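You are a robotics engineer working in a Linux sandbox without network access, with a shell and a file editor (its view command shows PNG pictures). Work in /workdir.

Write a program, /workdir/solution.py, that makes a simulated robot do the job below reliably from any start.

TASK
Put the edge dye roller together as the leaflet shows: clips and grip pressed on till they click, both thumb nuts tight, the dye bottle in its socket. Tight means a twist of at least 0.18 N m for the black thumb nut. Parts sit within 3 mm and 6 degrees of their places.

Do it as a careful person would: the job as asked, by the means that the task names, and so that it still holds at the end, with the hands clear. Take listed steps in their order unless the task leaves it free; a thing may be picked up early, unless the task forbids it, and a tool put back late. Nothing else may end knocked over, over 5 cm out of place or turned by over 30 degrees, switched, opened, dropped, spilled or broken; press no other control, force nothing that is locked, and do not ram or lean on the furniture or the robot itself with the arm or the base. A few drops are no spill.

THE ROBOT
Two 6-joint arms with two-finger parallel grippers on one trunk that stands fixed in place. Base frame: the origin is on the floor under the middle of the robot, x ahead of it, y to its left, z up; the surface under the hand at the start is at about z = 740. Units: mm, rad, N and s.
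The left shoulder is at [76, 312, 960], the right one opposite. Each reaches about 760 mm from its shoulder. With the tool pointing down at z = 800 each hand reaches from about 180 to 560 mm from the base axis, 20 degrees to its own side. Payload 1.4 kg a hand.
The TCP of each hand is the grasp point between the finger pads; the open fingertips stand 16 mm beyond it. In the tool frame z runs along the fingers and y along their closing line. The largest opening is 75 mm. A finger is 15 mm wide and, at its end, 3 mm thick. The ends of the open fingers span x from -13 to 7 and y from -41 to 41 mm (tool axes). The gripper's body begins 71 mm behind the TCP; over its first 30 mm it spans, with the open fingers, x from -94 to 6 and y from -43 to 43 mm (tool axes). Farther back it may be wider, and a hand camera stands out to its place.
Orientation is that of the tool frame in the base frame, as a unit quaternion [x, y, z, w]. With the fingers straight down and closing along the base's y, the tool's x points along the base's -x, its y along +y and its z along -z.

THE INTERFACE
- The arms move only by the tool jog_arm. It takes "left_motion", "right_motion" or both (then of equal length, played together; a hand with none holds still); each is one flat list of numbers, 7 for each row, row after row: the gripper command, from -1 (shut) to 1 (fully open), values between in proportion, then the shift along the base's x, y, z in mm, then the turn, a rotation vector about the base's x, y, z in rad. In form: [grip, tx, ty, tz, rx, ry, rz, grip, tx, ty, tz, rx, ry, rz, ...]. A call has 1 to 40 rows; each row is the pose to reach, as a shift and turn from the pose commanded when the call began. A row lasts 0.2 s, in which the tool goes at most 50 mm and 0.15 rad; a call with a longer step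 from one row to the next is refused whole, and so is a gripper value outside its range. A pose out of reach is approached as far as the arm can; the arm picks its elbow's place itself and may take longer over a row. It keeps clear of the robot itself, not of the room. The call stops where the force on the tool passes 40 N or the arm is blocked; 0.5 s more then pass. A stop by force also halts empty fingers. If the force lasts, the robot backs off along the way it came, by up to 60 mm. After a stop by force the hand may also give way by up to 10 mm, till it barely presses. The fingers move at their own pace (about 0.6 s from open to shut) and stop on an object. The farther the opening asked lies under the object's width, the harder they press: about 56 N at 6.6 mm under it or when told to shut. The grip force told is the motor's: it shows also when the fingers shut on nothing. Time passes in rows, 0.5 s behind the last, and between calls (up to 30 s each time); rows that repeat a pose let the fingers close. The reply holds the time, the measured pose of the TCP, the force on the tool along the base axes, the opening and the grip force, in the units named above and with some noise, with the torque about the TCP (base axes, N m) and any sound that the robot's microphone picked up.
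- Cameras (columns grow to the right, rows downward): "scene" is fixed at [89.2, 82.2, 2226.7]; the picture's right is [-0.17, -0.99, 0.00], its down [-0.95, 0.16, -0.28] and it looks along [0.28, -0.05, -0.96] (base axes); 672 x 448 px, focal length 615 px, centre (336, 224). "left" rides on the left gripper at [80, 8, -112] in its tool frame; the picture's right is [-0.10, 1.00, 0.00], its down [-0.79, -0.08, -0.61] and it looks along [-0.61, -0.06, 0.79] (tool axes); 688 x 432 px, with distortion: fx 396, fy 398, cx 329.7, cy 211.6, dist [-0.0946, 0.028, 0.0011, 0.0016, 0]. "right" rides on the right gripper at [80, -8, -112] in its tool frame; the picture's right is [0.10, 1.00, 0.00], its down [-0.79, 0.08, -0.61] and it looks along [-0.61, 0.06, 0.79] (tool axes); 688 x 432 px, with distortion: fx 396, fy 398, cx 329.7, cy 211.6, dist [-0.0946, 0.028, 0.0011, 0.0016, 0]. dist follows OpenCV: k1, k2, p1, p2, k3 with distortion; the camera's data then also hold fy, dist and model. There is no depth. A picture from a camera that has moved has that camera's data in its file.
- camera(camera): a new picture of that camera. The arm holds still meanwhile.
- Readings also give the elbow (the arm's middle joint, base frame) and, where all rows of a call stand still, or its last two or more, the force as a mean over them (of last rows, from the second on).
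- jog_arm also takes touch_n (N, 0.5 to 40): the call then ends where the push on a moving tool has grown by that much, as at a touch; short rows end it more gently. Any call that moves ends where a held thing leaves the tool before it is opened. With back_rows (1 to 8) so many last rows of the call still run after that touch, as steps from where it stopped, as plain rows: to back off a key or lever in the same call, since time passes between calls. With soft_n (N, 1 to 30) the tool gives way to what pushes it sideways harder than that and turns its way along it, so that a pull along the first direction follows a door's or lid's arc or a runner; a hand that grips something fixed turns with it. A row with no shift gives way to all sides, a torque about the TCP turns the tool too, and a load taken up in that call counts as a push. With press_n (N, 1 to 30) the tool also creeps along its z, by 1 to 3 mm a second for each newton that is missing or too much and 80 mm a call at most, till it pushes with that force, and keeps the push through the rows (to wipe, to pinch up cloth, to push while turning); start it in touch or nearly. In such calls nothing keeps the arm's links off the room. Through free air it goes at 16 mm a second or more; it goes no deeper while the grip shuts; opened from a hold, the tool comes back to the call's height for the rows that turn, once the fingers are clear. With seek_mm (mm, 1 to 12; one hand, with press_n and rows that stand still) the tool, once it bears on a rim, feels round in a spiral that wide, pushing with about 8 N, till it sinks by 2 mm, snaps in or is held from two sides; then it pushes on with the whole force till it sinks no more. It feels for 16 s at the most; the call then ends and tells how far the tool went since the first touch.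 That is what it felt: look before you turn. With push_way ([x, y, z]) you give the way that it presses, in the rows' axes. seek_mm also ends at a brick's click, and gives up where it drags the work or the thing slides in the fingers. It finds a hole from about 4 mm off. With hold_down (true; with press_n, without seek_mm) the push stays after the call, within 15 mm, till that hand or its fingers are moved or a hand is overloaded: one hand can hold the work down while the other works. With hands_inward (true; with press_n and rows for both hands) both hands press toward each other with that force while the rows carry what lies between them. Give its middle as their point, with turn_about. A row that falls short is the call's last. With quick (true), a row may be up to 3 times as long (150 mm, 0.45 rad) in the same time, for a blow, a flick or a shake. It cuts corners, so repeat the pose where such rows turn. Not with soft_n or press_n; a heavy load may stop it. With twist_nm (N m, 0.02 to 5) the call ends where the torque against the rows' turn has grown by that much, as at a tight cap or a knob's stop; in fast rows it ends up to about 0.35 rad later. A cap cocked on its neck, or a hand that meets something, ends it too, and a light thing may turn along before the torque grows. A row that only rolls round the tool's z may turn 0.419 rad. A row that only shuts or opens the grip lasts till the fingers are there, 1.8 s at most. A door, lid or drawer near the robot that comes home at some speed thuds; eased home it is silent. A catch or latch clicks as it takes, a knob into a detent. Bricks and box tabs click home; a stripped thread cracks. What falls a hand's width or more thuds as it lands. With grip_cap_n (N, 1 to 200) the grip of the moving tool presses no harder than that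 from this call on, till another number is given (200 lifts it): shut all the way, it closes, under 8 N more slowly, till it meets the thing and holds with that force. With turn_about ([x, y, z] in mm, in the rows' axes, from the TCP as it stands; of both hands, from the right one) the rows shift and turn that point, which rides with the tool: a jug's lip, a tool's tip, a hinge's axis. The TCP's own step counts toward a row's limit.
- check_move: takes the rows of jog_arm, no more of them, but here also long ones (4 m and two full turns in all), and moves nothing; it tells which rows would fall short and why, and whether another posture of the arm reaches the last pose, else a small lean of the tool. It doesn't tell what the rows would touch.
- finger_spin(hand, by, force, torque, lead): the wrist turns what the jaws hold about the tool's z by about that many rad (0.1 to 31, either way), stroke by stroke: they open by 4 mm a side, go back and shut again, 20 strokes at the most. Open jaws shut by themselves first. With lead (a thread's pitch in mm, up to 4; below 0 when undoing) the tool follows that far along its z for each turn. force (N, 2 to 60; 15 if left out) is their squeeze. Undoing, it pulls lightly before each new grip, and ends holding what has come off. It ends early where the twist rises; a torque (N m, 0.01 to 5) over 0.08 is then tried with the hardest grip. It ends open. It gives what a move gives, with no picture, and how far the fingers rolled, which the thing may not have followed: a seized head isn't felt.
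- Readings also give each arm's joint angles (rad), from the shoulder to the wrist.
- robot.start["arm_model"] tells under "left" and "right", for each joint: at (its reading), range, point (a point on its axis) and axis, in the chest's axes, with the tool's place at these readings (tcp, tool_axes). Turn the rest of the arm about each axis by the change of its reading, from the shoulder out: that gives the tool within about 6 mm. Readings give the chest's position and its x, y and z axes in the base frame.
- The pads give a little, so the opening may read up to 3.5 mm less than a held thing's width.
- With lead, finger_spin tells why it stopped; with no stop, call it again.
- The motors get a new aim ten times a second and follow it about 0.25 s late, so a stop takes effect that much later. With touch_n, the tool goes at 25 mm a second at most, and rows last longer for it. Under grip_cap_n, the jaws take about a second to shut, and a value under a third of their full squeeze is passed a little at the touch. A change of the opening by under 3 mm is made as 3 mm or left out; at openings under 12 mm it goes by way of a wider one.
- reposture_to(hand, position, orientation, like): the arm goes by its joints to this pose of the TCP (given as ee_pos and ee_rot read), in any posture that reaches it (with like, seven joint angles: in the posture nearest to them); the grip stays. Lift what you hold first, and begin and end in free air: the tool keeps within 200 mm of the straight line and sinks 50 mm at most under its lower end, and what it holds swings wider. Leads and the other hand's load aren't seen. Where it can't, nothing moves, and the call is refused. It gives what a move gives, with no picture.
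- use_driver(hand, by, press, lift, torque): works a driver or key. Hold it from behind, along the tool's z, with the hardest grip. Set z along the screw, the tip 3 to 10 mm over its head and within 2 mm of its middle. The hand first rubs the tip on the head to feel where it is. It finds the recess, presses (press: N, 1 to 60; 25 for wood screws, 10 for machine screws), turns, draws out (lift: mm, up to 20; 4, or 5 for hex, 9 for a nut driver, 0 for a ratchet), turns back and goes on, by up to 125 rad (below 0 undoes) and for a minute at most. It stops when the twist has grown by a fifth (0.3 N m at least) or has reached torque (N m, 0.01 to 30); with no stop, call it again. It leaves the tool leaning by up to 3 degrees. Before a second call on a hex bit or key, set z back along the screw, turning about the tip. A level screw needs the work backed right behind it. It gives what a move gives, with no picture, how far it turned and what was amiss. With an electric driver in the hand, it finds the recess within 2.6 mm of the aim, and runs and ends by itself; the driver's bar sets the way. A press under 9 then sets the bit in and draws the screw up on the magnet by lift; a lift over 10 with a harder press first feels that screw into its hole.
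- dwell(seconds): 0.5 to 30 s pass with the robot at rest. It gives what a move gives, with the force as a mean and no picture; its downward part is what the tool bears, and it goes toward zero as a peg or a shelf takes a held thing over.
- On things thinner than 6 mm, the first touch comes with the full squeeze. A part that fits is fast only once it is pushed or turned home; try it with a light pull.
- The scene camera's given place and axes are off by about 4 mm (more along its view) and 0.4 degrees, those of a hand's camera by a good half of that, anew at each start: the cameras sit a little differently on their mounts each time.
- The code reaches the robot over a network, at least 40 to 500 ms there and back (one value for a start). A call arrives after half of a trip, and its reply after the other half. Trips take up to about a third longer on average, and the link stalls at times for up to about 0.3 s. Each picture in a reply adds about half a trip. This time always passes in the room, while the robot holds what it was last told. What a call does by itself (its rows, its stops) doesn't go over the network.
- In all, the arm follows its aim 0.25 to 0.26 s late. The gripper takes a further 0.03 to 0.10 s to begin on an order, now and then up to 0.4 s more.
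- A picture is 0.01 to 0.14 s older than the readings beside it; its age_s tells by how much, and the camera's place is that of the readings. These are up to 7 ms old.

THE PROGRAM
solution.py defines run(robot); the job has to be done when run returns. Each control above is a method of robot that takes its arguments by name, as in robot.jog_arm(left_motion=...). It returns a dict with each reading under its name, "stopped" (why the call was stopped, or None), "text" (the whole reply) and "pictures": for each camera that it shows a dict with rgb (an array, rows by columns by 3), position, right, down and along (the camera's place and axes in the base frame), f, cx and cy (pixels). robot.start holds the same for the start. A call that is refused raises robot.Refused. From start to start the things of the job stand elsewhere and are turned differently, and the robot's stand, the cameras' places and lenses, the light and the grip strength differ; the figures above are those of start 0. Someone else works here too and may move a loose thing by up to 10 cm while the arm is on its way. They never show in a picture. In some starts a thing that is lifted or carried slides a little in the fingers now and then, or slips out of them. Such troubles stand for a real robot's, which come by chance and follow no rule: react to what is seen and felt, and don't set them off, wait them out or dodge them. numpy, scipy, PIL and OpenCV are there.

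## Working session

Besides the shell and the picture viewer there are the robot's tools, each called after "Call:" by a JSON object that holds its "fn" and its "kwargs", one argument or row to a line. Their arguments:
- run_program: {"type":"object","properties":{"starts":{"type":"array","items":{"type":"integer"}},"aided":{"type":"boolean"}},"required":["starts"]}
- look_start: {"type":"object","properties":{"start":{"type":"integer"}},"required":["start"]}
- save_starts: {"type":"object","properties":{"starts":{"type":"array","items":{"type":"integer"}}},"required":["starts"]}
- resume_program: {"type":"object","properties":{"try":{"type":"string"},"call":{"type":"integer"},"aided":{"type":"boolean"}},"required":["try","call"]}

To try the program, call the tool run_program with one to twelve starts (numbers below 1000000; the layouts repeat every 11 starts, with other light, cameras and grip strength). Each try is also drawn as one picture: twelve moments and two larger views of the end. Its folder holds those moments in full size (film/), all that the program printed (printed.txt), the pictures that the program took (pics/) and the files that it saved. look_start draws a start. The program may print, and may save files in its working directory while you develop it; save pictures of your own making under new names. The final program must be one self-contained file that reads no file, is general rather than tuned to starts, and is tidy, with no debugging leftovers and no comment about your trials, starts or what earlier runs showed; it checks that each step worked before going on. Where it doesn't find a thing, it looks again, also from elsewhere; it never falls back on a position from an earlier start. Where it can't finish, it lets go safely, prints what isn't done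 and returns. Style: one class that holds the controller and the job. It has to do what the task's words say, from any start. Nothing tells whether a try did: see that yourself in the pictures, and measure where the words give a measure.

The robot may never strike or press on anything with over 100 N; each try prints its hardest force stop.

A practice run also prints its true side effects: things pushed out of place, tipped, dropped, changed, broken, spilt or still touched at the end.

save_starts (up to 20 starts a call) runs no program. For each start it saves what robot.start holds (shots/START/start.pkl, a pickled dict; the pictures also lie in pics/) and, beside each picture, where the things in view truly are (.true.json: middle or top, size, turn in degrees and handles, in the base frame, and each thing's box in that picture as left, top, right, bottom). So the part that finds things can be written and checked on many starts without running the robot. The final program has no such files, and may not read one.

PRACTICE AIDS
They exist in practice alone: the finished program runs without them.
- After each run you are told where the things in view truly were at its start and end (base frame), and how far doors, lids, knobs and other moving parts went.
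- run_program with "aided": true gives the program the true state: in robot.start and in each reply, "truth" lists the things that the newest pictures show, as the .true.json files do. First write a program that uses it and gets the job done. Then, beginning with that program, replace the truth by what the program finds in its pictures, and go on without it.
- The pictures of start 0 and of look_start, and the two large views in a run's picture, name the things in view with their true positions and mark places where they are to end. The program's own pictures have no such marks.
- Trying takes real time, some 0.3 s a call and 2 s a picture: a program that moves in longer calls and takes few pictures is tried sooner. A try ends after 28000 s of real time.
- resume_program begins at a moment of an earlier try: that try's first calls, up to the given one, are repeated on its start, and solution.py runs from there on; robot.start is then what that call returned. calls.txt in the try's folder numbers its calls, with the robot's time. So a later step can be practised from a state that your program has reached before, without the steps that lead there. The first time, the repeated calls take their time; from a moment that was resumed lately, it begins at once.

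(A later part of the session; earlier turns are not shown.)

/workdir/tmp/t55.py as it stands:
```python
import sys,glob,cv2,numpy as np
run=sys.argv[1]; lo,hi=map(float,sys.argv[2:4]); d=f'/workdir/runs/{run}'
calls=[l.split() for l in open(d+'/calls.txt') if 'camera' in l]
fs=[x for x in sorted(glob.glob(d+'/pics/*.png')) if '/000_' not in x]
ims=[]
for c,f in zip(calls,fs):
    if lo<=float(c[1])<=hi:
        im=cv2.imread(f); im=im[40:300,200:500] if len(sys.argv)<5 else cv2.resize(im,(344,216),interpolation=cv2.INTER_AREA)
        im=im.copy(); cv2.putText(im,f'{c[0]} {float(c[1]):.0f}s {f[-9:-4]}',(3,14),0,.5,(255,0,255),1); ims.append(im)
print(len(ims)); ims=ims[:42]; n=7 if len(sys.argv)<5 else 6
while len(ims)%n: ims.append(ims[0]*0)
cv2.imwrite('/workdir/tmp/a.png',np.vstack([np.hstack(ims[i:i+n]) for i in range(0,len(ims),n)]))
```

```bash
cd /workdir && sed -n 1,700p src/e_job.py | head -420
```

```text
# ---------------------------------------------------------------- the job

CRUISE = TABLE + 125
GONE, SEEN, SURE = 0.27, 0.4, 0.52
PICK_GAP, RELEASE_GAP = 6.0, 4.0
SKEWS = [frame(12 * Z, rot(rad(tilt))) @ frame(-12 * Z)
         for tilt in sorted(product(range(-21, 22, 7), (0, LEAN_STEP / 2), range(-21, 22, 7)), key=norm)]
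PECKS = lattice((-8, -8, 0), (8, 8, 0), 0.5)[:, :2]
MOST_TRIM = np.repeat((5.0, rad(1)), 3)
RAKE = 70.0
FIRM_TWIST = 0.33
PATIENCE = 16


class Job:
    """Keeps an estimate of the arms and of everything on the table, and puts the roller together."""

    def __init__(self, robot):
        self.robot = robot
        self.rng = np.random.default_rng(0)
        self.things = []
        self.spread = np.diag(np.r_[FLAW_DOUBT, FLAW_DOUBT, np.zeros(6 * 20)])
        self.arms = [self.new_arm('left', 1, slice(0, FLAWS)), self.new_arm('right', -1, slice(FLAWS, 2 * FLAWS))]
        self.overview = None
        self.hints = {}
        self.heard = []
        self.halt = ''
        self.setbacks = 0

    def new_arm(self, name, side, slot):
        start = self.robot.start
        read = frame(start[name + '_ee_pos'], Rotation.from_quat(start[name + '_ee_rot']).as_matrix())
        picture = start['pictures'][name]
        given = inv(read) @ given_camera(picture)
        gains = white_balance(picture, given_camera(picture))
        opening = start[name + '_gripper_width']
        return Record(name=name, side=side, slot=slot, shoulder=np.add(start['chest position'], (60, 300 * side, 0)),
                      read=read, aim=read, opening=opening, asked=WIDEST, force=ORIGIN, torque=ORIGIN,
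                      flaws=np.zeros(FLAWS), trim=np.zeros(6), given=given, gains=[gains], load=None, width=0.0,
                      parked=False, adrift=False,
                      mount=fitted_mount(dict(picture, levels=picture['rgb'] * gains), given, opening, self.rng))

    # ------------------------------------------------------------ what is where
    # One Kalman filter holds the errors of both arms' readings and of every thing's pose.
    # The pose of a held thing is kept in the tool frame.

    def tool(self, arm):
        """Where the hand truly is."""
        return nudged(arm.read, flaw_basis(arm.shoulder, arm.read) @ arm.flaws)

    def pose_of(self, thing):
        return thing.pose if thing.arm is None else self.tool(thing.arm) @ thing.pose

    def known(self, sort):
        return [thing for thing in self.things if thing.sort is sort]

    def loose(self, sort):
        return [thing for thing in self.known(sort) if thing.seat is None]

    @property
    def base(self):
        return self.known(BASE)[0]

    def standing(self, *but):
        """The things that no hand holds, as placed shapes."""
        return [(t.sort.form, t.pose) for t in self.things if t.arm is None and not any(t is b for b in but)]

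    def add(self, sort, pose, own_doubt, on=None):
        first = min(set(range(2 * FLAWS, len(self.spread), 6)) - {t.slot.start for t in self.things})
        thing = Record(sort=sort, pose=pose, slot=slice(first, first + 6), arm=None, seat=None, finished=False,
                       agreement=0.0)
        self.things.append(thing)
        self.tie(thing, self.riding(pose, on), own_doubt)
        return thing

    def forget(self, thing):
        self.things = [t for t in self.things if t is not thing]
        self.tie(thing, self.riding(thing.pose, None), 0)

    def riding(self, pose, on):
        """How the error of a pose follows from the state, where it rides on a thing or an arm."""
        rows = np.zeros((6, len(self.spread)))
        if any(on is arm for arm in self.arms):
            rows[:, on.slot] = lever(pose[:3, 3] - self.tool(on)[:3, 3]) @ flaw_basis(on.shoulder, on.read)
        elif on is not None:
            rows[:, on.slot] = lever(pose[:3, 3] - on.pose[:3, 3])
        return rows

    def tie(self, thing, rows, own_doubt):
        shared = rows @ self.spread
        self.spread[thing.slot], self.spread[:, thing.slot] = shared, shared.T
        self.spread[thing.slot, thing.slot] = shared @ rows.T + own_doubt

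    def loosen(self, thing, more_doubt):
        self.spread[thing.slot, thing.slot] += more_doubt

    def relative(self, arm, thing):
        """How the error of a thing's pose, as the arm's camera would see it, follows from the state."""
        if thing.arm is arm:
            rows = self.riding(None, None)
            rows[:, thing.slot] = in_axes(self.tool(arm))
            return rows
        return self.riding(thing.pose, thing) - self.riding(thing.pose, arm)

    def fuse(self, view, thing, fit):
        rows = self.relative(view.arm, thing)
        prior = rows @ self.spread @ rows.T
        ray = unit(fit.pose[:3, 3] - self.camera_of(view.arm)[:3, 3])
        floor = doubt(0.15, 0.15, 12 / thing.sort.radius + 0.05, 12 / thing.sort.radius + 0.05)
        floor[:3, :3] += max(0.5, 25 / thing.sort.radius) ** 2 * np.outer(ray, ray)
        soften = inv(np.eye(6) + fit.information @ floor)
        pull = soften @ (inv(prior) + fit.information) @ gap(fit.pose, self.pose_of(thing))
        gain = self.spread @ rows.T @ inv(np.eye(6) + soften @ fit.information @ prior)
        change = gain @ pull
        self.spread -= gain @ soften @ fit.information @ rows @ self.spread
        self.spread = (self.spread + self.spread.T) / 2
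        for arm in self.arms:
            arm.flaws = arm.flaws + change[arm.slot]
        for each in self.things:
            twist, axis = change[each.slot], each.pose[:3, :3] @ each.sort.axis * each.sort.round
            each.pose = nudged(each.pose, np.r_[twist[:3], twist[3:] - axis * (axis @ twist[3:])])

    def absorb(self, reply):
        for arm in self.arms:
            read = frame(reply[arm.name + '_ee_pos'], Rotation.from_quat(reply[arm.name + '_ee_rot']).as_matrix())
            moved = distance(read, arm.read)
            keep = np.r_[np.ones(FLAWS - 6), [np.exp(-moved / 150 - min(moved / 15, 0.15))] * 6]
            arm.flaws = arm.flaws * keep
            self.spread[arm.slot] *= keep[:, None]
            self.spread[:, arm.slot] *= keep
            self.spread[arm.slot, arm.slot] += np.diag(FLAW_DOUBT * (1 - keep ** 2))
            arm.read, arm.opening = read, reply[arm.name + '_gripper_width']
            arm.force, arm.torque = (np.array(reply[arm.name + key]) for key in ('_wrist_force', '_ft_torque'))

    # ------------------------------------------------------------ moving
    # Goals are true poses; arm.aim is the present command, and arm.trim what commands have been found to lack.
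    # An arm is adrift after a command out of its reach: what it aims for then has to be found from where it settles.

    def room(self, arm, poses):
        """How much room the arm has left to its limits, with the hand truly at these poses."""
        shift = arm.flaws[10:13] - mid_flaws(*arm.shoulder)[1][:3] @ arm.flaws[:10]
        return inverse(arm.shoulder + shift, poses, arm.flaws[:6])[1]

    def command_for(self, arm, goal, push=ORIGIN, sway=0.0):
        """The command that brings the hand to a true pose and makes it push (N) and twist (N mm) there.

        sway: how far to lean on each joint besides, as a multiple of what its friction takes up."""
        read = nudged(goal, -flaw_basis(arm.shoulder, goal) @ arm.flaws)
        wrench = np.r_[push, ORIGIN][:6]
        if arm.load:
            weight = Z * arm.load.sort.weight
            wrench += np.r_[weight, np.cross(goal[:3, :3] @ carry(arm.load.pose, arm.load.sort.middle), weight)]
        q = inverse(arm.shoulder, read)[0]
        give = jacobian(arm.shoulder, q).T @ wrench / 1000 / STIFFNESS + DRAG * sway
        return nudged(read, gap(forward(arm.shoulder, q + give), forward(arm.shoulder, q)) + arm.trim)

    def send(self, arm, commands, **options):
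        """Plays commands, one a row; tells whether the arm went all the way."""
        rows = []
        for command in commands:
            before = rows[-1] if rows else arm.aim
            count = int(distance(command, before) / 44) + 1
            rows += [nudged(before, gap(command, before) * (k + 1) / count) for k in range(count)]
        arm.parked = False
        for first in range(0, len(rows), 40):
            motion = [float(v) for row in rows[first:first + 40]
                      for v in (2 * arm.asked / WIDEST - 1, *gap(row, arm.aim))]
            reply = self.robot.jog_arm(**{arm.name + '_motion': motion}, **options)
            self.absorb(reply)
            self.heard.append(str(reply.get('heard')))
            self.halt = str(reply['stopped'] or '')
            stopped = self.halt or 'out of reach' in reply['text']
            arm.aim = arm.read if stopped else rows[:first + 40][-1]
            arm.adrift = not self.halt if stopped else arm.adrift
            self.check_grip(arm)
            if stopped:
                return False
        return True

    def check_grip(self, arm):
        """Notices by the fingers' opening that a held part has slipped out or round."""
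        if arm.load and abs(arm.opening - arm.width) > np.clip(arm.width / 2, 0.5, 3):
            if arm.opening < 0.5:
                self.lose(arm.load, 'has slipped out')
            arm.width = arm.opening
            raise RuntimeError(f'the {arm.load.sort.name} has slipped in the fingers')

    def planned(self, arm):
        """The true pose that the present command aims for."""
        here = self.tool(arm)
        return nudged(here, gap(arm.aim, self.command_for(arm, here)))

    def rock_through(self, arm, *stations):
        """Goes by stations of (pose, push, rows), rocking the joints so that their friction doesn't bend the way."""
        path = [arm.aim]
        for pose, push, rows in stations:
            start, end = path[-1], self.command_for(arm, pose, push)
            path += [nudged(start, gap(end, start) * (k + 1) / rows) for k in range(rows)]
        path = path[1:] + [end] * 3
        rock = gap(self.command_for(arm, pose, push, 1.3), end)
        return self.send(arm, [nudged(command, rock * (-1) ** (left + 1) * min(1, left / 3))
                               for command, left in zip(path, reversed(range(len(path))))])

    def creep(self, arm, goal, pace=3.0, push=ORIGIN):
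        """Goes slowly and straight to a pose, at pace mm a row."""
        rows = int(distance(arm.aim, self.command_for(arm, goal, push)) / pace) + 1
        return self.rock_through(arm, (goal, push, int(np.clip(rows, 2, 36))))

    def rise(self, arm, height):
        self.creep(arm, within_reach(arm.shoulder, shifted(self.tool(arm), height * Z)), pace=5)

    def settle(self, arm, goal, within=1.0):
        """Goes straight to a pose in free air, and corrects till it is there."""
        for _ in range(2 + arm.adrift):
            command = self.command_for(arm, goal)
            lead = line_to(arm.aim, command, 12) if distance(arm.aim, command) > 6 else []
            shake = [self.command_for(arm, goal, sway=sway) for sway in (1.8, -1.5, 1.2, -0.9, 0.6, 0)]
            if not self.send(arm, lead + shake):
                break
            off = gap(self.tool(arm), goal)
            if arm.adrift:
                arm.aim, arm.adrift = nudged(arm.aim, off), False
                continue
            arm.trim = np.clip(arm.trim - off * (0.7 if norm(off[:3]) > 2.5 else 0.45), -MOST_TRIM, MOST_TRIM)
            if norm(off * (1, 1, 0.5, 50, 50, 50)) < within:
                break

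    def bulk(self, arm):
        """Points on the hand and what it holds, in the tool frame."""
        if arm.load:
            return np.r_[skin(arm.opening), carry(arm.load.pose, arm.load.sort.form.rows[::3, 0])]
        return np.r_[skin(arm.opening), skin(arm.asked)]

    def raised(self, arm, pose):
        """The pose, lifted clear of what stands below it and brought within reach."""
        points = carry(pose, self.bulk(arm))
        lack = (height_at(self.maps()[-1], points) - points[:, 2]).max()
        return within_reach(arm.shoulder, shifted(pose, Z * max(lack, 0)))

    def travel(self, arm, goal):
        """Goes up as far as needed, across and down to a pose, with the other arm out of the way."""
        for other in self.arms:
            if other is not arm and not other.parked and not self.is_home(arm, goal):
                self.park(other)
        for _ in range(3):
            start = self.planned(arm)
            q0, q1 = inverse(arm.shoulder, np.array([start, goal]))[0]
            ends = [forward(arm.shoulder, q0 + (q1 - q0) * s) for s in np.linspace(0, 1, 9)]
            length = sum(map(distance, ends, ends[1:]))
            across = np.array([forward(arm.shoulder, q0 + (q1 - q0) * s) for s in np.r_[0, eased(length, 38)]])
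            points = self.bulk(arm) @ across[:, :3, :3].transpose(0, 2, 1) + across[:, None, :3, 3]
            ground = height_at(self.maps()[-1], points) + (14 if length > 60 else 0)
            if norm((goal - start)[:2, 3]) > 130:
                ground = np.maximum(ground, CRUISE)
            lack = (ground - points[..., 2]).max(axis=1)
            level = (across[:, 2, 3] + lack)[lack > 0].max(initial=0)
            across[:, 2, 3] = np.maximum(across[:, 2, 3], level)
            path = list(across[1:])
            if level > start[2, 3] + 1:
                path = line_to(start, across[0], 30) + path
            if level > goal[2, 3] + 1:
                path += line_to(across[-1], goal, 24)
            commands = [within_reach(arm.shoulder, self.command_for(arm, pose)) for pose in path]
            if self.send(arm, commands) or distance(arm.read, commands[-1]) < 20:
                return
            self.rise(arm, 40)
        raise RuntimeError(f'the {arm.name} arm is blocked')

    def home(self, arm):
        return frame(arm.shoulder + (120, 330 * arm.side, 70), aimed(70 * arm.side, 15, 0))

    def is_home(self, arm, pose):
        return distance(pose, self.home(arm)) < 1

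    def park(self, arm):
        if not arm.parked:
            self.travel(arm, self.home(arm))
            arm.parked = True

    def maps(self, *but):
        return height_maps(self.standing(*but))

    def open_to(self, arm, opening, commands=(), **options):
        """Opens or shuts the fingers, and then plays commands."""
        arm.asked = float(np.clip(opening, 0, WIDEST))
        return self.send(arm, [arm.aim, *commands], **options)

    # ------------------------------------------------------------ seeing

    def camera_of(self, arm):
        return self.tool(arm) @ arm.mount

    def snap(self, arm):
        picture = self.robot.camera(camera=arm.name)['pictures'][arm.name]
        arm.read = given_camera(picture) @ inv(arm.given)
        if len(arm.gains) < 7 and picture['along'][2] < -0.6:
            arm.gains.append(white_balance(picture, self.camera_of(arm)))
        return Record(arm=arm, picture=dict(picture, levels=picture['rgb'] * np.median(arm.gains, axis=0).astype('f')))

    def around(self, arm, but=None):
        """Everything but one thing that can show in the arm's camera, as placed shapes."""
        return hand_items(self.tool(arm), arm.opening) + [
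            (t.sort.form, self.pose_of(t)) for t in self.things if t is not but]

    def fit_of(self, view, thing, more_doubt, seed=None, form=None):
        rows = self.relative(view.arm, thing)
        spread = rows @ self.spread @ rows.T + rows[:, thing.slot] @ more_doubt @ rows[:, thing.slot].T
        return align(view.picture, self.camera_of(view.arm), form or thing.sort.form, self.pose_of(thing), spread,
                     self.around(view.arm, thing), self.rng, seed)

    def measure(self, view, thing, seed=None, form=None):
        """Corrects the estimate by a thing's edges; gives how well they agree, 0 if it is out of sight."""
        fit = self.fit_of(view, thing, np.zeros((6, 6)), seed, form)
        thing.agreement = fit.agreement if fit else 0.0
        if thing.agreement > (GONE if thing.arm else SEEN):
            self.fuse(view, thing, fit)
        return thing.agreement

    def search_wider(self, view, thing, more_doubt):
        """Takes a fit that lies farther off than expected, if it is better by the more the farther it lies."""
        fit = self.fit_of(view, thing, more_doubt)
        if fit and fit.agreement > thing.agreement + 0.04 + min(norm(gap(fit.pose, self.pose_of(thing))[:3]), 8) / 100:
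            thing.agreement = fit.agreement
            if fit.agreement > SEEN:
                self.loosen(thing, more_doubt)
                self.fuse(view, thing, fit)

    def look(self, arm, *wanted, but=None):
        """Takes a picture, and measures the wanted things after the largest others in it."""
        view = self.snap(arm)
        camera, marks = self.camera_of(arm), []
        for thing in self.things:
            if thing.arm is None and not any(thing is w for w in (but, *wanted)):
                pixels, depth = project(view.picture, camera, carry(thing.pose, thing.sort.form.corners))
                size = in_frame(view.picture, pixels, depth).mean() * thing.sort.radius / max(depth.mean(), 100)
                if size > 0.08 and depth.mean() < 420:
                    marks.append((size, thing))
        for thing in [t for _, t in sorted(marks, key=lambda m: -m[0])[:3]] + list(wanted):
            self.measure(view, thing)
        return view

    def viewpoints(self, spot, away, side, screens):
        """Free places from which an empty hand sees a spot, at least so far away, as (cost, arm, pose)."""
        heights, points = self.maps()[-1], skin(WIDEST)
        patch = spot + lattice((-12, -12, 0), (12, 12, 0), 12)
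        for arm, pitch, roll in product(self.arms, (-15, 0, 12, 24, 36), (-70, -35, 0, 35, 70)):
            R = aimed(heading(spot - arm.shoulder), pitch, roll)
            ray = R @ unit((-0.5, 0, 0.86))
            for back in () if arm.load else range(away, away + 160, 15):
                pose = frame(spot - ray * back - R @ arm.mount[:3, 3], R)
                placed = carry(pose, points)
                if (placed[:, 2] > np.maximum(height_at(heights, placed) + 12, self.lowest_safe())).all():
                    hidden = (first_hits(screens, spot - ray * back, patch)[0] < 1 - 20 / back).mean()
                    if self.room(arm, pose) > 0.06:
                        yield (back / 60 + abs(ray[2] + 0.8) * 12 + abs(roll - 45 * side) / 25 + 8 * hidden
                               + 1.5 * arm.parked + norm(spot - arm.shoulder) / 100), arm, pose
                        break

    def go_and_look(self, spot, *wanted, away=230, side=0, but=None):
        """Looks at a spot, in a new direction each time that side is another number; None if it can't be seen."""
        choices = list(self.viewpoints(spot, away, side, self.standing(but, *wanted)))
        if not choices:
            return None
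        _, arm, pose = min(choices, key=lambda choice: choice[0])
        arm.asked = WIDEST
        self.travel(arm, pose)
        return self.look(arm, *wanted, but=but)

    def lowest_safe(self):
        """How low a hand may go over ground that has not been looked at."""
        return TABLE + 55 if self.known(BOTTLE) and all(map(self.known, FIXTURES)) else CRUISE

    def floor_at(self, point):
        for thing in self.things:
            if thing.sort in FIXTURES:
                slab = thing.sort.form.solids[0].corners.max(axis=0)
                if (np.abs(carry(inv(thing.pose), point)[:2]) < slab[:2]).all():
                    return TABLE + slab[2]
        return TABLE

    def scenery(self, sort):
        """The placed shapes that a part of a sort cannot be, and those that it may lie on."""
        ground = [t for t in self.things if (t.sort in FIXTURES or t.seat is not None) and sort not in FIXTURES]
        return self.standing(*ground), [(t.sort.form, t.pose) for t in ground]

    def recognise(self, view, sort, spot, reach, hints=()):
        """The best fit of a part that is not known yet within reach of a spot: as hinted, lying flat, or askew."""
        arm, picture, fixture, fallen = view.arm, view.picture, sort in FIXTURES, sort.name in self.hints
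        camera, others, (hiding, ground) = self.camera_of(arm), self.around(arm), self.scenery(sort)
        found = scan(picture, camera, sort, stances(sort, 6 if fixture else 15), spot[:2] - reach, spot[:2] + reach,
                     hand_items(self.tool(arm), arm.opening) + hiding, ground)
        explained = traced(picture, camera, hiding + ground, 4)

        def tried(pose, own_doubt):
            rows = self.riding(pose, arm)
            spread = own_doubt + rows @ self.spread @ rows.T
            fit = align(picture, camera, sort.laden, pose, spread, others, self.rng, pose)
            if not fit or not self.in_range(carry(fit.pose, sort.middle)) or any(
                    norm(carry(fit.pose, sort.middle) - carry(t.pose, sort.middle)) < 0.7 * sort.radius
                    for t in self.known(sort)):
                return []
            item, score = (sort.laden, fit.pose), fit.agreement
            if not fixture:
                score *= credit(picture, camera, item, others, explained) * (1 - 4 * overlap(*item, hiding + ground))
            return [Record(fit=fit, guess=pose, own_doubt=own_doubt, score=score)]

        def best(fits, count):
            return sorted(fits, key=lambda f: -f.fit.agreement)[:0 if fixture else count]

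        flat, askew, heights = [], [], self.maps()[-1]
        for _, pose in distinct(found, sort, 3 if fixture else 7 + reach // 20 + 16 * fallen, sort.radius / 2, 25):
            ray = carry(pose, sort.middle) - camera[:3, 3]
            floor = self.floor_at(carry(pose, sort.middle) + ray * 9 / ray[2])
            flat += tried(shifted(pose, ray * (floor - TABLE) / ray[2]), doubt(6, 0.4, 0.3, 7))
            if fallen and (lift := lift_onto(ground, sort.form, pose, ray / ray[2])):
                askew += tried(shifted(pose, ray * lift / ray[2]), doubt(6, 8, 12, 7))
        for each in best(flat, 3 + reach // 40) + best(askew, 4):
            if height_at(heights, carry(each.fit.pose, sort.form.corners)).max() > TABLE + MARGINS[-1] + 2:
```

```bash
cd /workdir && timeout 60 python3 tmp/t55.py 025_start188 470 900 full
```

```text
65
```

```bash
cd /workdir && sed -n 420,800p src/e_job.py
```

```text
            if height_at(heights, carry(each.fit.pose, sort.form.corners)).max() > TABLE + MARGINS[-1] + 2:
                askew += tried(each.fit.pose, doubt(5, 5, 9, 5))
        askew = [f for f in askew if lowest(sort.form, f.fit.pose) > TABLE - 6]
        hinted = [f for pose in hints for f in tried(pose, doubt(3, 0.9, 1.5, 3))]
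        return max(hinted + flat + askew, key=lambda f: f.score - 0.06 * (f.own_doubt[2, 2] > 1), default=None)

    def adopt(self, view, sort, found):
        thing = self.add(sort, found.guess, found.own_doubt + doubt(30, 0, 0, 10))
        self.measure(view, thing, found.fit.pose, sort.laden)
        return thing

    def leads(self, sort):
        """Places where the scene camera shows something like that part, which no known thing accounts for."""
        if self.overview is None:
            for arm in self.arms:
                self.park(arm)
            picture = self.robot.camera(camera='scene')['pictures']['scene']
            self.overview = dict(picture, levels=picture['rgb'] * white_balance(picture, given_camera(picture)))
        turns = stances(sort, 6 if sort in FIXTURES else 15 if sort.radius > 30 else 45)
        found = scan(self.overview, given_camera(self.overview), sort, turns, *WORK_AREA, *self.scenery(sort))
        spots = [carry(pose, sort.middle) for _, pose in distinct(found, sort, 12, max(30, sort.radius * 0.7))]
        return [spot for spot in spots if self.in_range(spot)][:6]

    def in_range(self, spot):
        return WORK_AREA[0, 0] - 20 < spot[0] and min(norm(spot - arm.shoulder) for arm in self.arms) < 755

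    def places_to_look(self, sort, hints):
        for pose in hints:
            yield carry(pose, sort.middle), 50, 0
        for pose, side in product(hints[-1:], (1, -1)):
            yield carry(pose, sort.middle), 110, side
            self.overview = None
        for spot in self.leads(sort):
            yield spot, 45, (self.setbacks + 1) % 3 - 1
        for spot in lattice((310, -600, TABLE), (710, 600, TABLE), 200):
            yield spot, 130, -1

    def find(self, sort):
        """Looks for one more thing of a sort: where it was last, where the scene camera shows its like, everywhere."""
        hints = self.hints.get(sort.name, ())
        least = SEEN + 0.1 * (sort in (CHEEK, PLATE))
        for spot, reach, side in self.places_to_look(sort, hints):
            view = self.in_range(spot) and self.go_and_look(spot, away=int(200 + (sort.radius + reach) / 2), side=side)
            found = view and self.recognise(view, sort, spot, reach, hints)
            if not found or found.score < least:
                continue
            thing = self.adopt(view, sort, found)
            for rider, place in sort.riders:
                self.add(rider, thing.pose @ frame(place), doubt(1.0, 0.4, 0.6, 0.8), thing)
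            if sort in FIXTURES and found.score > SURE:
                return
            spot = carry(thing.pose, sort.middle)
            view = self.go_and_look(spot, thing, away=int(190 + sort.radius / 2), side=side - 1 if side > -1 else 1)
            if sort in FIXTURES or thing.agreement > max(least + 0.03, found.score - 0.15, 0.95 - found.score):
                return
            self.forget(thing)
            found = view and self.recognise(view, sort, spot, 35)
            if found and found.score > (SEEN + 0.05 if norm(misplacement(sort, found.fit.pose, thing.pose)[:3]) < 5
                                        else SURE + 2 * (least - SEEN)):
                self.adopt(view, sort, found)
                return
        self.overview = None
        raise RuntimeError(f'no {sort.name} can be found')

    # ------------------------------------------------------------ planning

    def grasp_costs(self, sort, grasps, poses, maps, finger_gap, steepest, run_up=ORIGIN):
        """What it costs to hold a part, by pose, arm, grasp and spin of the part."""
        turned = np.array(poses)[:, None] @ sort.spins
        local = np.array([g.pose for g in grasps])
        own, widths, spots = (np.array(v) for v in zip(*[(g.cost, g.pinch.width, g.spot) for g in grasps]))
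        up = turned[..., 2, :3]
        n, s, g = np.nonzero((np.abs(up @ local[:, :3, 1].T) < np.sin(rad(steepest)))
                             & (up @ local[:, :3, 2].T < -0.2) & np.isfinite(own))
        tools = turned[n, s] @ local[g]
        before = tools.copy()
        before[:, :3, 3] += run_up
        above = before.copy()
        above[:, 2, 3] += 25
        room = np.array([np.min([self.room(arm, p) for p in (tools, before, above)], axis=0) for arm in self.arms])
        free = np.zeros(len(tools))
        for width in set(widths):
            k = np.flatnonzero((widths[g] == width) & (room.max(axis=0) > 0.03))
            points = np.r_[skin(min(width + 2 * finger_gap, WIDEST)), skin(width)[:2 * len(FINGER_SKIN):2]]
            free[k] = clearance(maps, tools[k], points)
            if abs(run_up[1]) > 1:
                free[k] = np.minimum(free[k], clearance(maps, before[k], points))
        overhang = np.einsum('kij,kj->ki', turned[n, s, :3, :3], sort.middle - spots[g])
        twist = sort.weight * (np.cross(overhang, Z) * tools[:, :3, 1]).sum(axis=1)
        cost = (own[g] + np.interp(free, (0, *MARGINS), (np.inf, 5, 1.6, 0.4, 0)) + (twist / 25) ** 2
                + 2 * (1 + tools[:, 2, 2]) + 4 * tools[:, 2, 1] ** 2
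                + np.where(room > 0.03, 40 * np.maximum(0.25 - room, 0) ** 2 + 0.03 / np.maximum(room, 0.03), np.inf))
        table = np.full((len(turned), 2, len(grasps), len(sort.spins)), np.inf, np.float32)
        table[n, :, g, s] = np.nan_to_num(cost.T, nan=np.inf, posinf=np.inf)
        return table

    def best_spins(self, *how):
        table = self.grasp_costs(*how)
        return table.min(axis=3), table.argmin(axis=3)

    def free_spots(self, thing, maps):
        """A few places on the bare table, with room around them, to set a part down."""
        room = cv2.distanceTransform((maps[0] < TABLE + 2).astype(np.uint8), cv2.DIST_L2, 3)
        spots = lattice((290, -520, TABLE), (560, 520, TABLE), 15)
        wide = height_at(room, spots) - thing.sort.radius
        in_the_way = np.exp(-((spots[:, 1] - self.base.pose[1, 3]) / 130) ** 2) * (thing.sort is BOTTLE)
        worth = np.minimum(wide, 65) - np.abs(spots[:, 1]) / 25 - np.abs(spots[:, 0] - 380) / 8 - 40 * in_the_way
        chosen = []
        for k in np.argsort(-worth):
            if wide[k] > 25 and len(chosen) < 4 and all(norm(spots[k] - other) > 130 for other in chosen):
                chosen.append(spots[k])
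        return chosen

    def first_grasps(self, thing, grasps, maps):
        """What it costs to take a part up, by arm and grasp; with the part's spin and the hand's skew for each.

        A small part that can hardly be reached is pinched askew, to bring it nearer."""
        sort = thing.sort
        if thing.arm:
            cost = np.full((2, len(grasps)), np.inf)
            cost[int(thing.arm is self.arms[1]), -1] = 0
            return cost, np.zeros(cost.shape, int), np.zeros(cost.shape, int)
        tables = [self.best_spins(sort, grasps, [thing.pose], maps, PICK_GAP, 22 if sort.radius < 45 else 46)]
        for skew in SKEWS[1:] if sort.radius < 60 else ():
            extra = 3 + np.square(np.degrees(norm(rotvec(skew))) / 9)
            if min(costs.min() for costs, _ in tables) < extra + 5:
                break
            askew = [Record(pose=g.pose @ skew, pinch=g.pinch, spot=g.spot,
                            cost=g.cost + extra if g.pinch.cost < 1 else np.inf) for g in grasps]
            tables.append(self.best_spins(sort, askew, [thing.pose], maps, PICK_GAP + 1, 32))
        costs, spins = (np.concatenate(both) for both in zip(*tables))
        costs = costs + self.rng.uniform(0, 1.5 * self.setbacks, costs.shape)
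        best = costs.argmin(axis=0)
        return costs.min(axis=0), np.take_along_axis(spins, best[None], 0)[0], best

    def plan(self, thing, seat, aside=False, without=None):
        """The first move on the cheapest way of a part to its seat, by way of the table where it must be.

        aside: the first move has to end on the table; without: a thing to think away."""
        sort, maps = thing.sort, self.maps(thing, without)
        grasps = grasps_of(sort)
        if thing.arm:
            present = Record(pose=inv(thing.pose), pinch=Record(width=thing.arm.width), spot=sort.middle, cost=0)
            grasps = grasps + [present]
        start, spin, skew = self.first_grasps(thing, grasps, maps)
        goals = [shifted(self.seat_pose(sort, seat), sort.drop * Z)]
        (fit,), (end_spin,) = self.best_spins(sort, grasps, goals, maps, RELEASE_GAP, 46, -sort.way * (sort.entry + 6))
        total = np.where((skew > 0) | aside, np.inf, start + fit)
        a, g = np.unravel_index(total.argmin(), total.shape)
        goal, cost = goals[0] @ sort.spins[end_spin[a, g]], total[a, g]
        spots = self.free_spots(thing, maps) if cost > 14 else ()
        if len(spots):
            goals = [resting(sort, R, spot) for spot in spots for R in stances(sort, 30, fallen=False)]
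            take, spins = self.best_spins(sort, grasps, goals, maps, PICK_GAP, 8)
            leans = round(360 / LEAN_STEP)
            tips = (0, -1, 1, -2, 2) if sort in LOOSE or sort is GRIP else (0,)
            index = np.arange(len(grasps))
            like = np.array([np.where(index < len(sort.grasps), index // leans * leans + (index + k) % leans, index)
                             for k in tips])
            put = take[:, :, like] + 0.7 * np.square(tips)[:, None]
            to_go = fit
            for _ in range(3):
                onward = put.min(axis=2) + 10 + np.minimum((take + to_go).min(axis=(1, 2)), 1000)[:, None, None]
                to_go = np.minimum(fit, onward.min(axis=0))
            if (start + onward).min() < min(cost, np.inf if aside else 1000):
                n, a, g = np.unravel_index((start + onward).argmin(), onward.shape)
                other = like[put[n, a, :, g].argmin(), g]
                goal = goals[n] @ sort.spins[spins[n, a, other]] @ grasps[other].pose @ inv(grasps[g].pose)
                goal, cost, seat = shifted(goal, Z * (TABLE - lowest(sort.form, goal))), (start + onward).min(), None
        if not np.isfinite(cost):
            return None
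        return Record(thing=thing, arm=self.arms[a], grasp=grasps[g], spin=sort.spins[spin[a, g]],
                      skew=SKEWS[skew[a, g]], goal=goal, end_spin=sort.spins[end_spin[a, g]], seat=seat, cost=cost)

    def hosts(self, sort, seat):
        """The fitted parts that are to take a part."""
        return [t for t in self.known(sort.host) if t.seat is not None and (len(sort.seats) == 1 or t.seat == seat)]

    def seat_pose(self, sort, seat):
        """Where a part is to go, given how far ahead or back the parts that take it have come to sit."""
        offsets = [misplacement(host.sort, host.pose, self.base.pose @ host.sort.seats[host.seat])[:3]
                   @ self.base.pose[:3, 0] for host in self.hosts(sort, seat)]
        return self.base.pose @ shifted(sort.seats[seat], X * np.mean(offsets or 0))

    def off_seat(self, thing, seat):
        """The twist from a part's seat to where it is."""
        return misplacement(thing.sort, self.pose_of(thing), self.seat_pose(thing.sort, seat))

    def before_seat(self, thing, seat):
        """How far a part is before a seat, and its shift to the side of the way in, in the base's axes."""
        off = self.off_seat(thing, seat)[:3] @ self.base.pose[:3, :3]
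        height = -off @ thing.sort.way
        return height, off + height * thing.sort.way

    def is_at(self, thing, seat, within):
        height, aside = self.before_seat(thing, seat)
        return norm(aside) < 6 and -5 < height < within

    def way_in(self, sort):
        return self.base.pose[:3, :3] @ sort.way

    # ------------------------------------------------------------ taking and letting go

    def stand_off(self, arm, pose, back=45):
        """Goes to where the camera overlooks what a hand at that pose would reach."""
        self.travel(arm, self.raised(arm, shifted(pose, 10 * Z - back * pose[:3, 2])))

    def over(self, thing, tool):
        """The tool pose, moved up along its pads till the fingertips clear a part."""
        top = carry(thing.pose, thing.sort.form.corners)[:, 2].max()
        height = np.clip(top - carry(tool, FINGER_SKIN)[:, 2].min() + 5, 8, 45)
        return shifted(tool, height * unit(Z - tool[2, 1] * tool[:3, 1]))

    def lose(self, thing, why):
        """Gives a part up as missing, and keeps the poses where it most likely is."""
        sort, hints = thing.sort, [self.pose_of(thing)]
        if thing.arm:
            thing.arm.load = None
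            places = [thing.origin] + [self.seat_pose(sort, seat) for seat in range(len(sort.seats))]
            hints = ([pose for pose in places if norm((pose - hints[0])[:2, 3]) < 30]
                     + [resting(sort, hints[0][:3, :3], np.r_[carry(hints[0], sort.middle)[:2], TABLE])])
        self.hints[sort.name] = hints
        self.forget(thing)
        raise RuntimeError(f'the {sort.name} {why}')

    def expect(self, arm, thing, least):
        """Measures a standing part, searching wider if need be; gives it up if it isn't there."""
        view = self.look(arm, thing)
        if thing.agreement < SURE:
            self.search_wider(view, thing, doubt(4, 1.5, 1.5, 4))
        if thing.agreement < least:
            self.lose(thing, 'is not where it was')

    def opening_round(self, thing, tool, width, least):
        """How far to open the fingers round a width of a part: well clear of it, where there is room."""
        maps = self.maps(thing)
        openings = [min(width + 2 * each, WIDEST) for each in (12, 9, least)]
        return next((each for each in openings if clearance(maps, tool[None], skin(each))[0] > 2), openings[-1])

    def close_in(self, arm, thing, grasp, width):
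        """Brings the open fingers to a pose, given in a standing part's frame, round a width of it."""
        arm.asked = WIDEST
        self.stand_off(arm, self.over(thing, thing.pose @ grasp))
        self.loosen(thing, doubt(1.5, 0.3, 0.5, 1.5) * (thing.seat is None))
        self.expect(arm, thing, SEEN)
        arm.asked = self.opening_round(thing, thing.pose @ grasp, width, PICK_GAP)
        self.travel(arm, self.over(thing, thing.pose @ grasp))
        self.settle(arm, self.over(thing, thing.pose @ grasp), within=1.5)
        self.expect(arm, thing, GONE)
        self.creep(arm, thing.pose @ grasp)
        for _ in range(3):
            self.look(arm, thing)
            if norm(gap(self.tool(arm), thing.pose @ grasp) * (1, 1, 1, 40, 40, 40)) < 1.7:
                break
            self.settle(arm, thing.pose @ grasp)

    def slide_doubt(self, thing, slide, twist):
        """The covariance of a held part's pose after it may have slid in the pads, mostly the way it is loaded."""
        carried = lever(thing.pose[:3, 3] - (0, 0, 9))
        spread = np.diag(np.r_[0.3 * slide, 0.2 + slide / 20, 0.3 * slide,
                               rad((0.3 + twist / 12, twist, 0.3 + twist / 12))] ** 2)
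        ways = np.array([Z, self.way_in(thing.sort)]) @ self.tool(thing.arm)[:3, :3] * (slide, 0, slide)
        spread[:3, :3] += ways.T @ ways / 2
        return carried @ spread @ carried.T

    def take_hold(self, arm, thing, pinch):
        """Shuts the fingers, which squares the part to the pads as far as the opening shows it."""
        pose, thing.origin = inv(self.tool(arm)) @ thing.pose, thing.pose
        point, axis = carry(pose, pinch.point), pose[:3, :3] @ pinch.axis
        squaring = rotvec(swing(axis, Y * np.sign(axis[1])))
        self.open_to(arm, 0)
        if not max(pinch.width - 4.5, 0.5) < arm.opening < pinch.width + 2 + 16 * norm(squaring):
            self.lose(thing, 'was missed')
        unsure = squaring * (0.5 if arm.opening > pinch.width + 0.3 else 0.1)
        R = rot(squaring - unsure) @ pose[:3, :3]
        thing.pose, thing.arm, thing.best = frame(point * (1, 0, 1) - R @ pinch.point, R), arm, 0.0
        arm.load, arm.width = thing, arm.opening
        unsure = lever(-R @ pinch.point) @ np.r_[ORIGIN, unsure]
        shift = 0.5 + thing.sort.radius / 40 + norm(unsure[3:]) * 8
        self.tie(thing, self.riding(None, None), self.slide_doubt(thing, 0.5, 2.0) + np.outer(unsure, unsure)
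                 + np.diag(np.square([shift, 0.3, shift, *rad([0.5] * 3)])))

    def check_hold(self, thing, *wanted, slide=1.0):
        """Measures a held part, and what lies beyond it; searches wider if it shows worse than it did."""
        self.loosen(thing, self.slide_doubt(thing, slide, 1.5 * slide))
        view = self.look(thing.arm, thing, *wanted)
        if thing.agreement < max(SEEN, thing.best - 0.1):
            self.search_wider(view, thing, self.slide_doubt(thing, 5, 12))
        thing.best = max(thing.best - 0.04, thing.agreement)

    def draw_out(self, thing):
        """Takes a held part straight out of the seat that it is at, or else straight up."""
        sort = thing.sort
        at_seat = any(self.is_at(thing, seat, sort.entry + 4) for seat in range(len(sort.seats)))
        self.creep(thing.arm, shifted(self.tool(thing.arm), 22 * (-self.way_in(sort) if at_seat else Z)))

    def grip(self, move):
        thing, pinch = move.thing, move.grasp.pinch
        thing.pose = thing.pose @ move.spin
        self.close_in(move.arm, thing, move.grasp.pose @ move.skew, pinch.width + 6 * norm(rotvec(move.skew)))
        self.take_hold(move.arm, thing, pinch)

    def pick(self, move):
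        self.grip(move)
        self.draw_out(move.thing)
        self.check_hold(move.thing)

    def unload(self, thing):
        """Counts a held part as standing where it is."""
        arm = thing.arm
        rows = self.riding(self.pose_of(thing), arm) + self.relative(arm, thing)
        thing.pose, thing.arm, arm.load = self.pose_of(thing), None, None
        self.tie(thing, rows, doubt(0.8, 0.8, 1.2, 1.2))

    def let_go(self, arm, thing):
        """Takes the push off, opens the fingers and draws them away from a part."""
        if thing.arm:
            self.unload(thing)
        tool = self.tool(arm)
        if arm.asked == 0:
            self.send(arm, line_to(arm.aim, self.command_for(arm, tool), 15))
            self.open_to(arm, self.opening_round(thing, tool, arm.opening + 1, RELEASE_GAP))
        self.creep(arm, within_reach(arm.shoulder, self.over(thing, tool)))
        self.stand_off(arm, self.planned(arm), 35)
        self.open_to(arm, WIDEST)

    def touch_down(self, thing):
        """Lowers a held part till it bears on something, and leaves it there to be found anew."""
        arm = thing.arm
        for _ in range(30):
            before = self.tool(arm)[2, 3]
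            self.creep(arm, shifted(self.planned(arm), -6 * Z), pace=2)
            if self.tool(arm)[2, 3] - self.planned(arm)[2, 3] > 3.5 and before - self.tool(arm)[2, 3] < 3:
                break
        self.let_go(arm, thing)
        self.hints[thing.sort.name] = [thing.pose]
        self.forget(thing)

    def set_down(self, thing, goal):
        arm = thing.arm
        self.travel(arm, self.raised(arm, shifted(goal @ inv(thing.pose), 20 * Z)))
        self.check_hold(thing, slide=2)
        self.settle(arm, self.raised(arm, goal @ inv(thing.pose)), within=2)
        self.touch_down(thing)

    def put_aside(self, thing):
        """Brings a part, held or not, to a free place on the table."""
        if thing.arm:
            self.draw_out(thing)
            self.check_hold(thing, slide=3)
        move = self.plan(thing, 0, aside=True)
        if not thing.arm:
            if move is None:
                raise RuntimeError(f'the {thing.sort.name} cannot be reached')
            self.pick(move)
        self.set_down(thing, move.goal if move else thing.origin)

    def best_hook(self, thing, arm):
        """Where the shut fingers can get behind a part, and the pull from there; None if there is no such place."""
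        middle, points, others = carry(thing.pose, thing.sort.middle), skin(0), self.maps(thing)
        azimuth, floor = heading(middle - arm.shoulder), lowest(thing.sort.form, thing.pose)
        hooks = []
        for veer in (0, -30, 30, -60, 60):
            way = turn(Z, azimuth + veer) @ -X
            passage = np.array([shifted(thing.pose, way * RAKE * s + 4 * Z) for s in (0.4, 0.7, 1)])
            if not clearance(others, passage, thing.sort.form.rows[:, 0]).all():
                continue
            for pitch, roll, behind in product(range(10, 66, 5), range(-90, 91, 45), range(6, 70, 3)):
                R = aimed(azimuth, pitch, roll)
                tip = middle - way * behind - R @ (-2, 0, FINGERTIP)
                pose = frame(np.r_[tip[:2], floor + 4.2 - (FINGER_SKIN * (1, 0, 1) @ R[2]).min() + 2 * abs(R[2, 1])], R)
                hooks.append((pose, way * RAKE, abs(veer) / 30 + behind / 10 + self.rng.uniform(0, self.setbacks / 2)))
        if not hooks:
            return None
        poses, pulls, costs = (np.array(each) for each in zip(*hooks))
        stations = [poses + np.pad(pulls[..., None] * s, ((0, 0), (0, 1), (3, 0))) for s in (0, 0.5, 1)]
        free = np.min([clearance(maps, each, points) for maps, each in zip((self.maps(), others, others), stations)], 0)
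        room = np.min([self.room(arm, each) for each in stations], axis=0)
        costs = np.where((free > 1) & (room > 0.03), costs + 4 / np.maximum(free, 1) + 0.1 / np.abs(room), np.inf)
        return (poses[costs.argmin()], pulls[costs.argmin()]) if np.isfinite(costs.min()) else None
```

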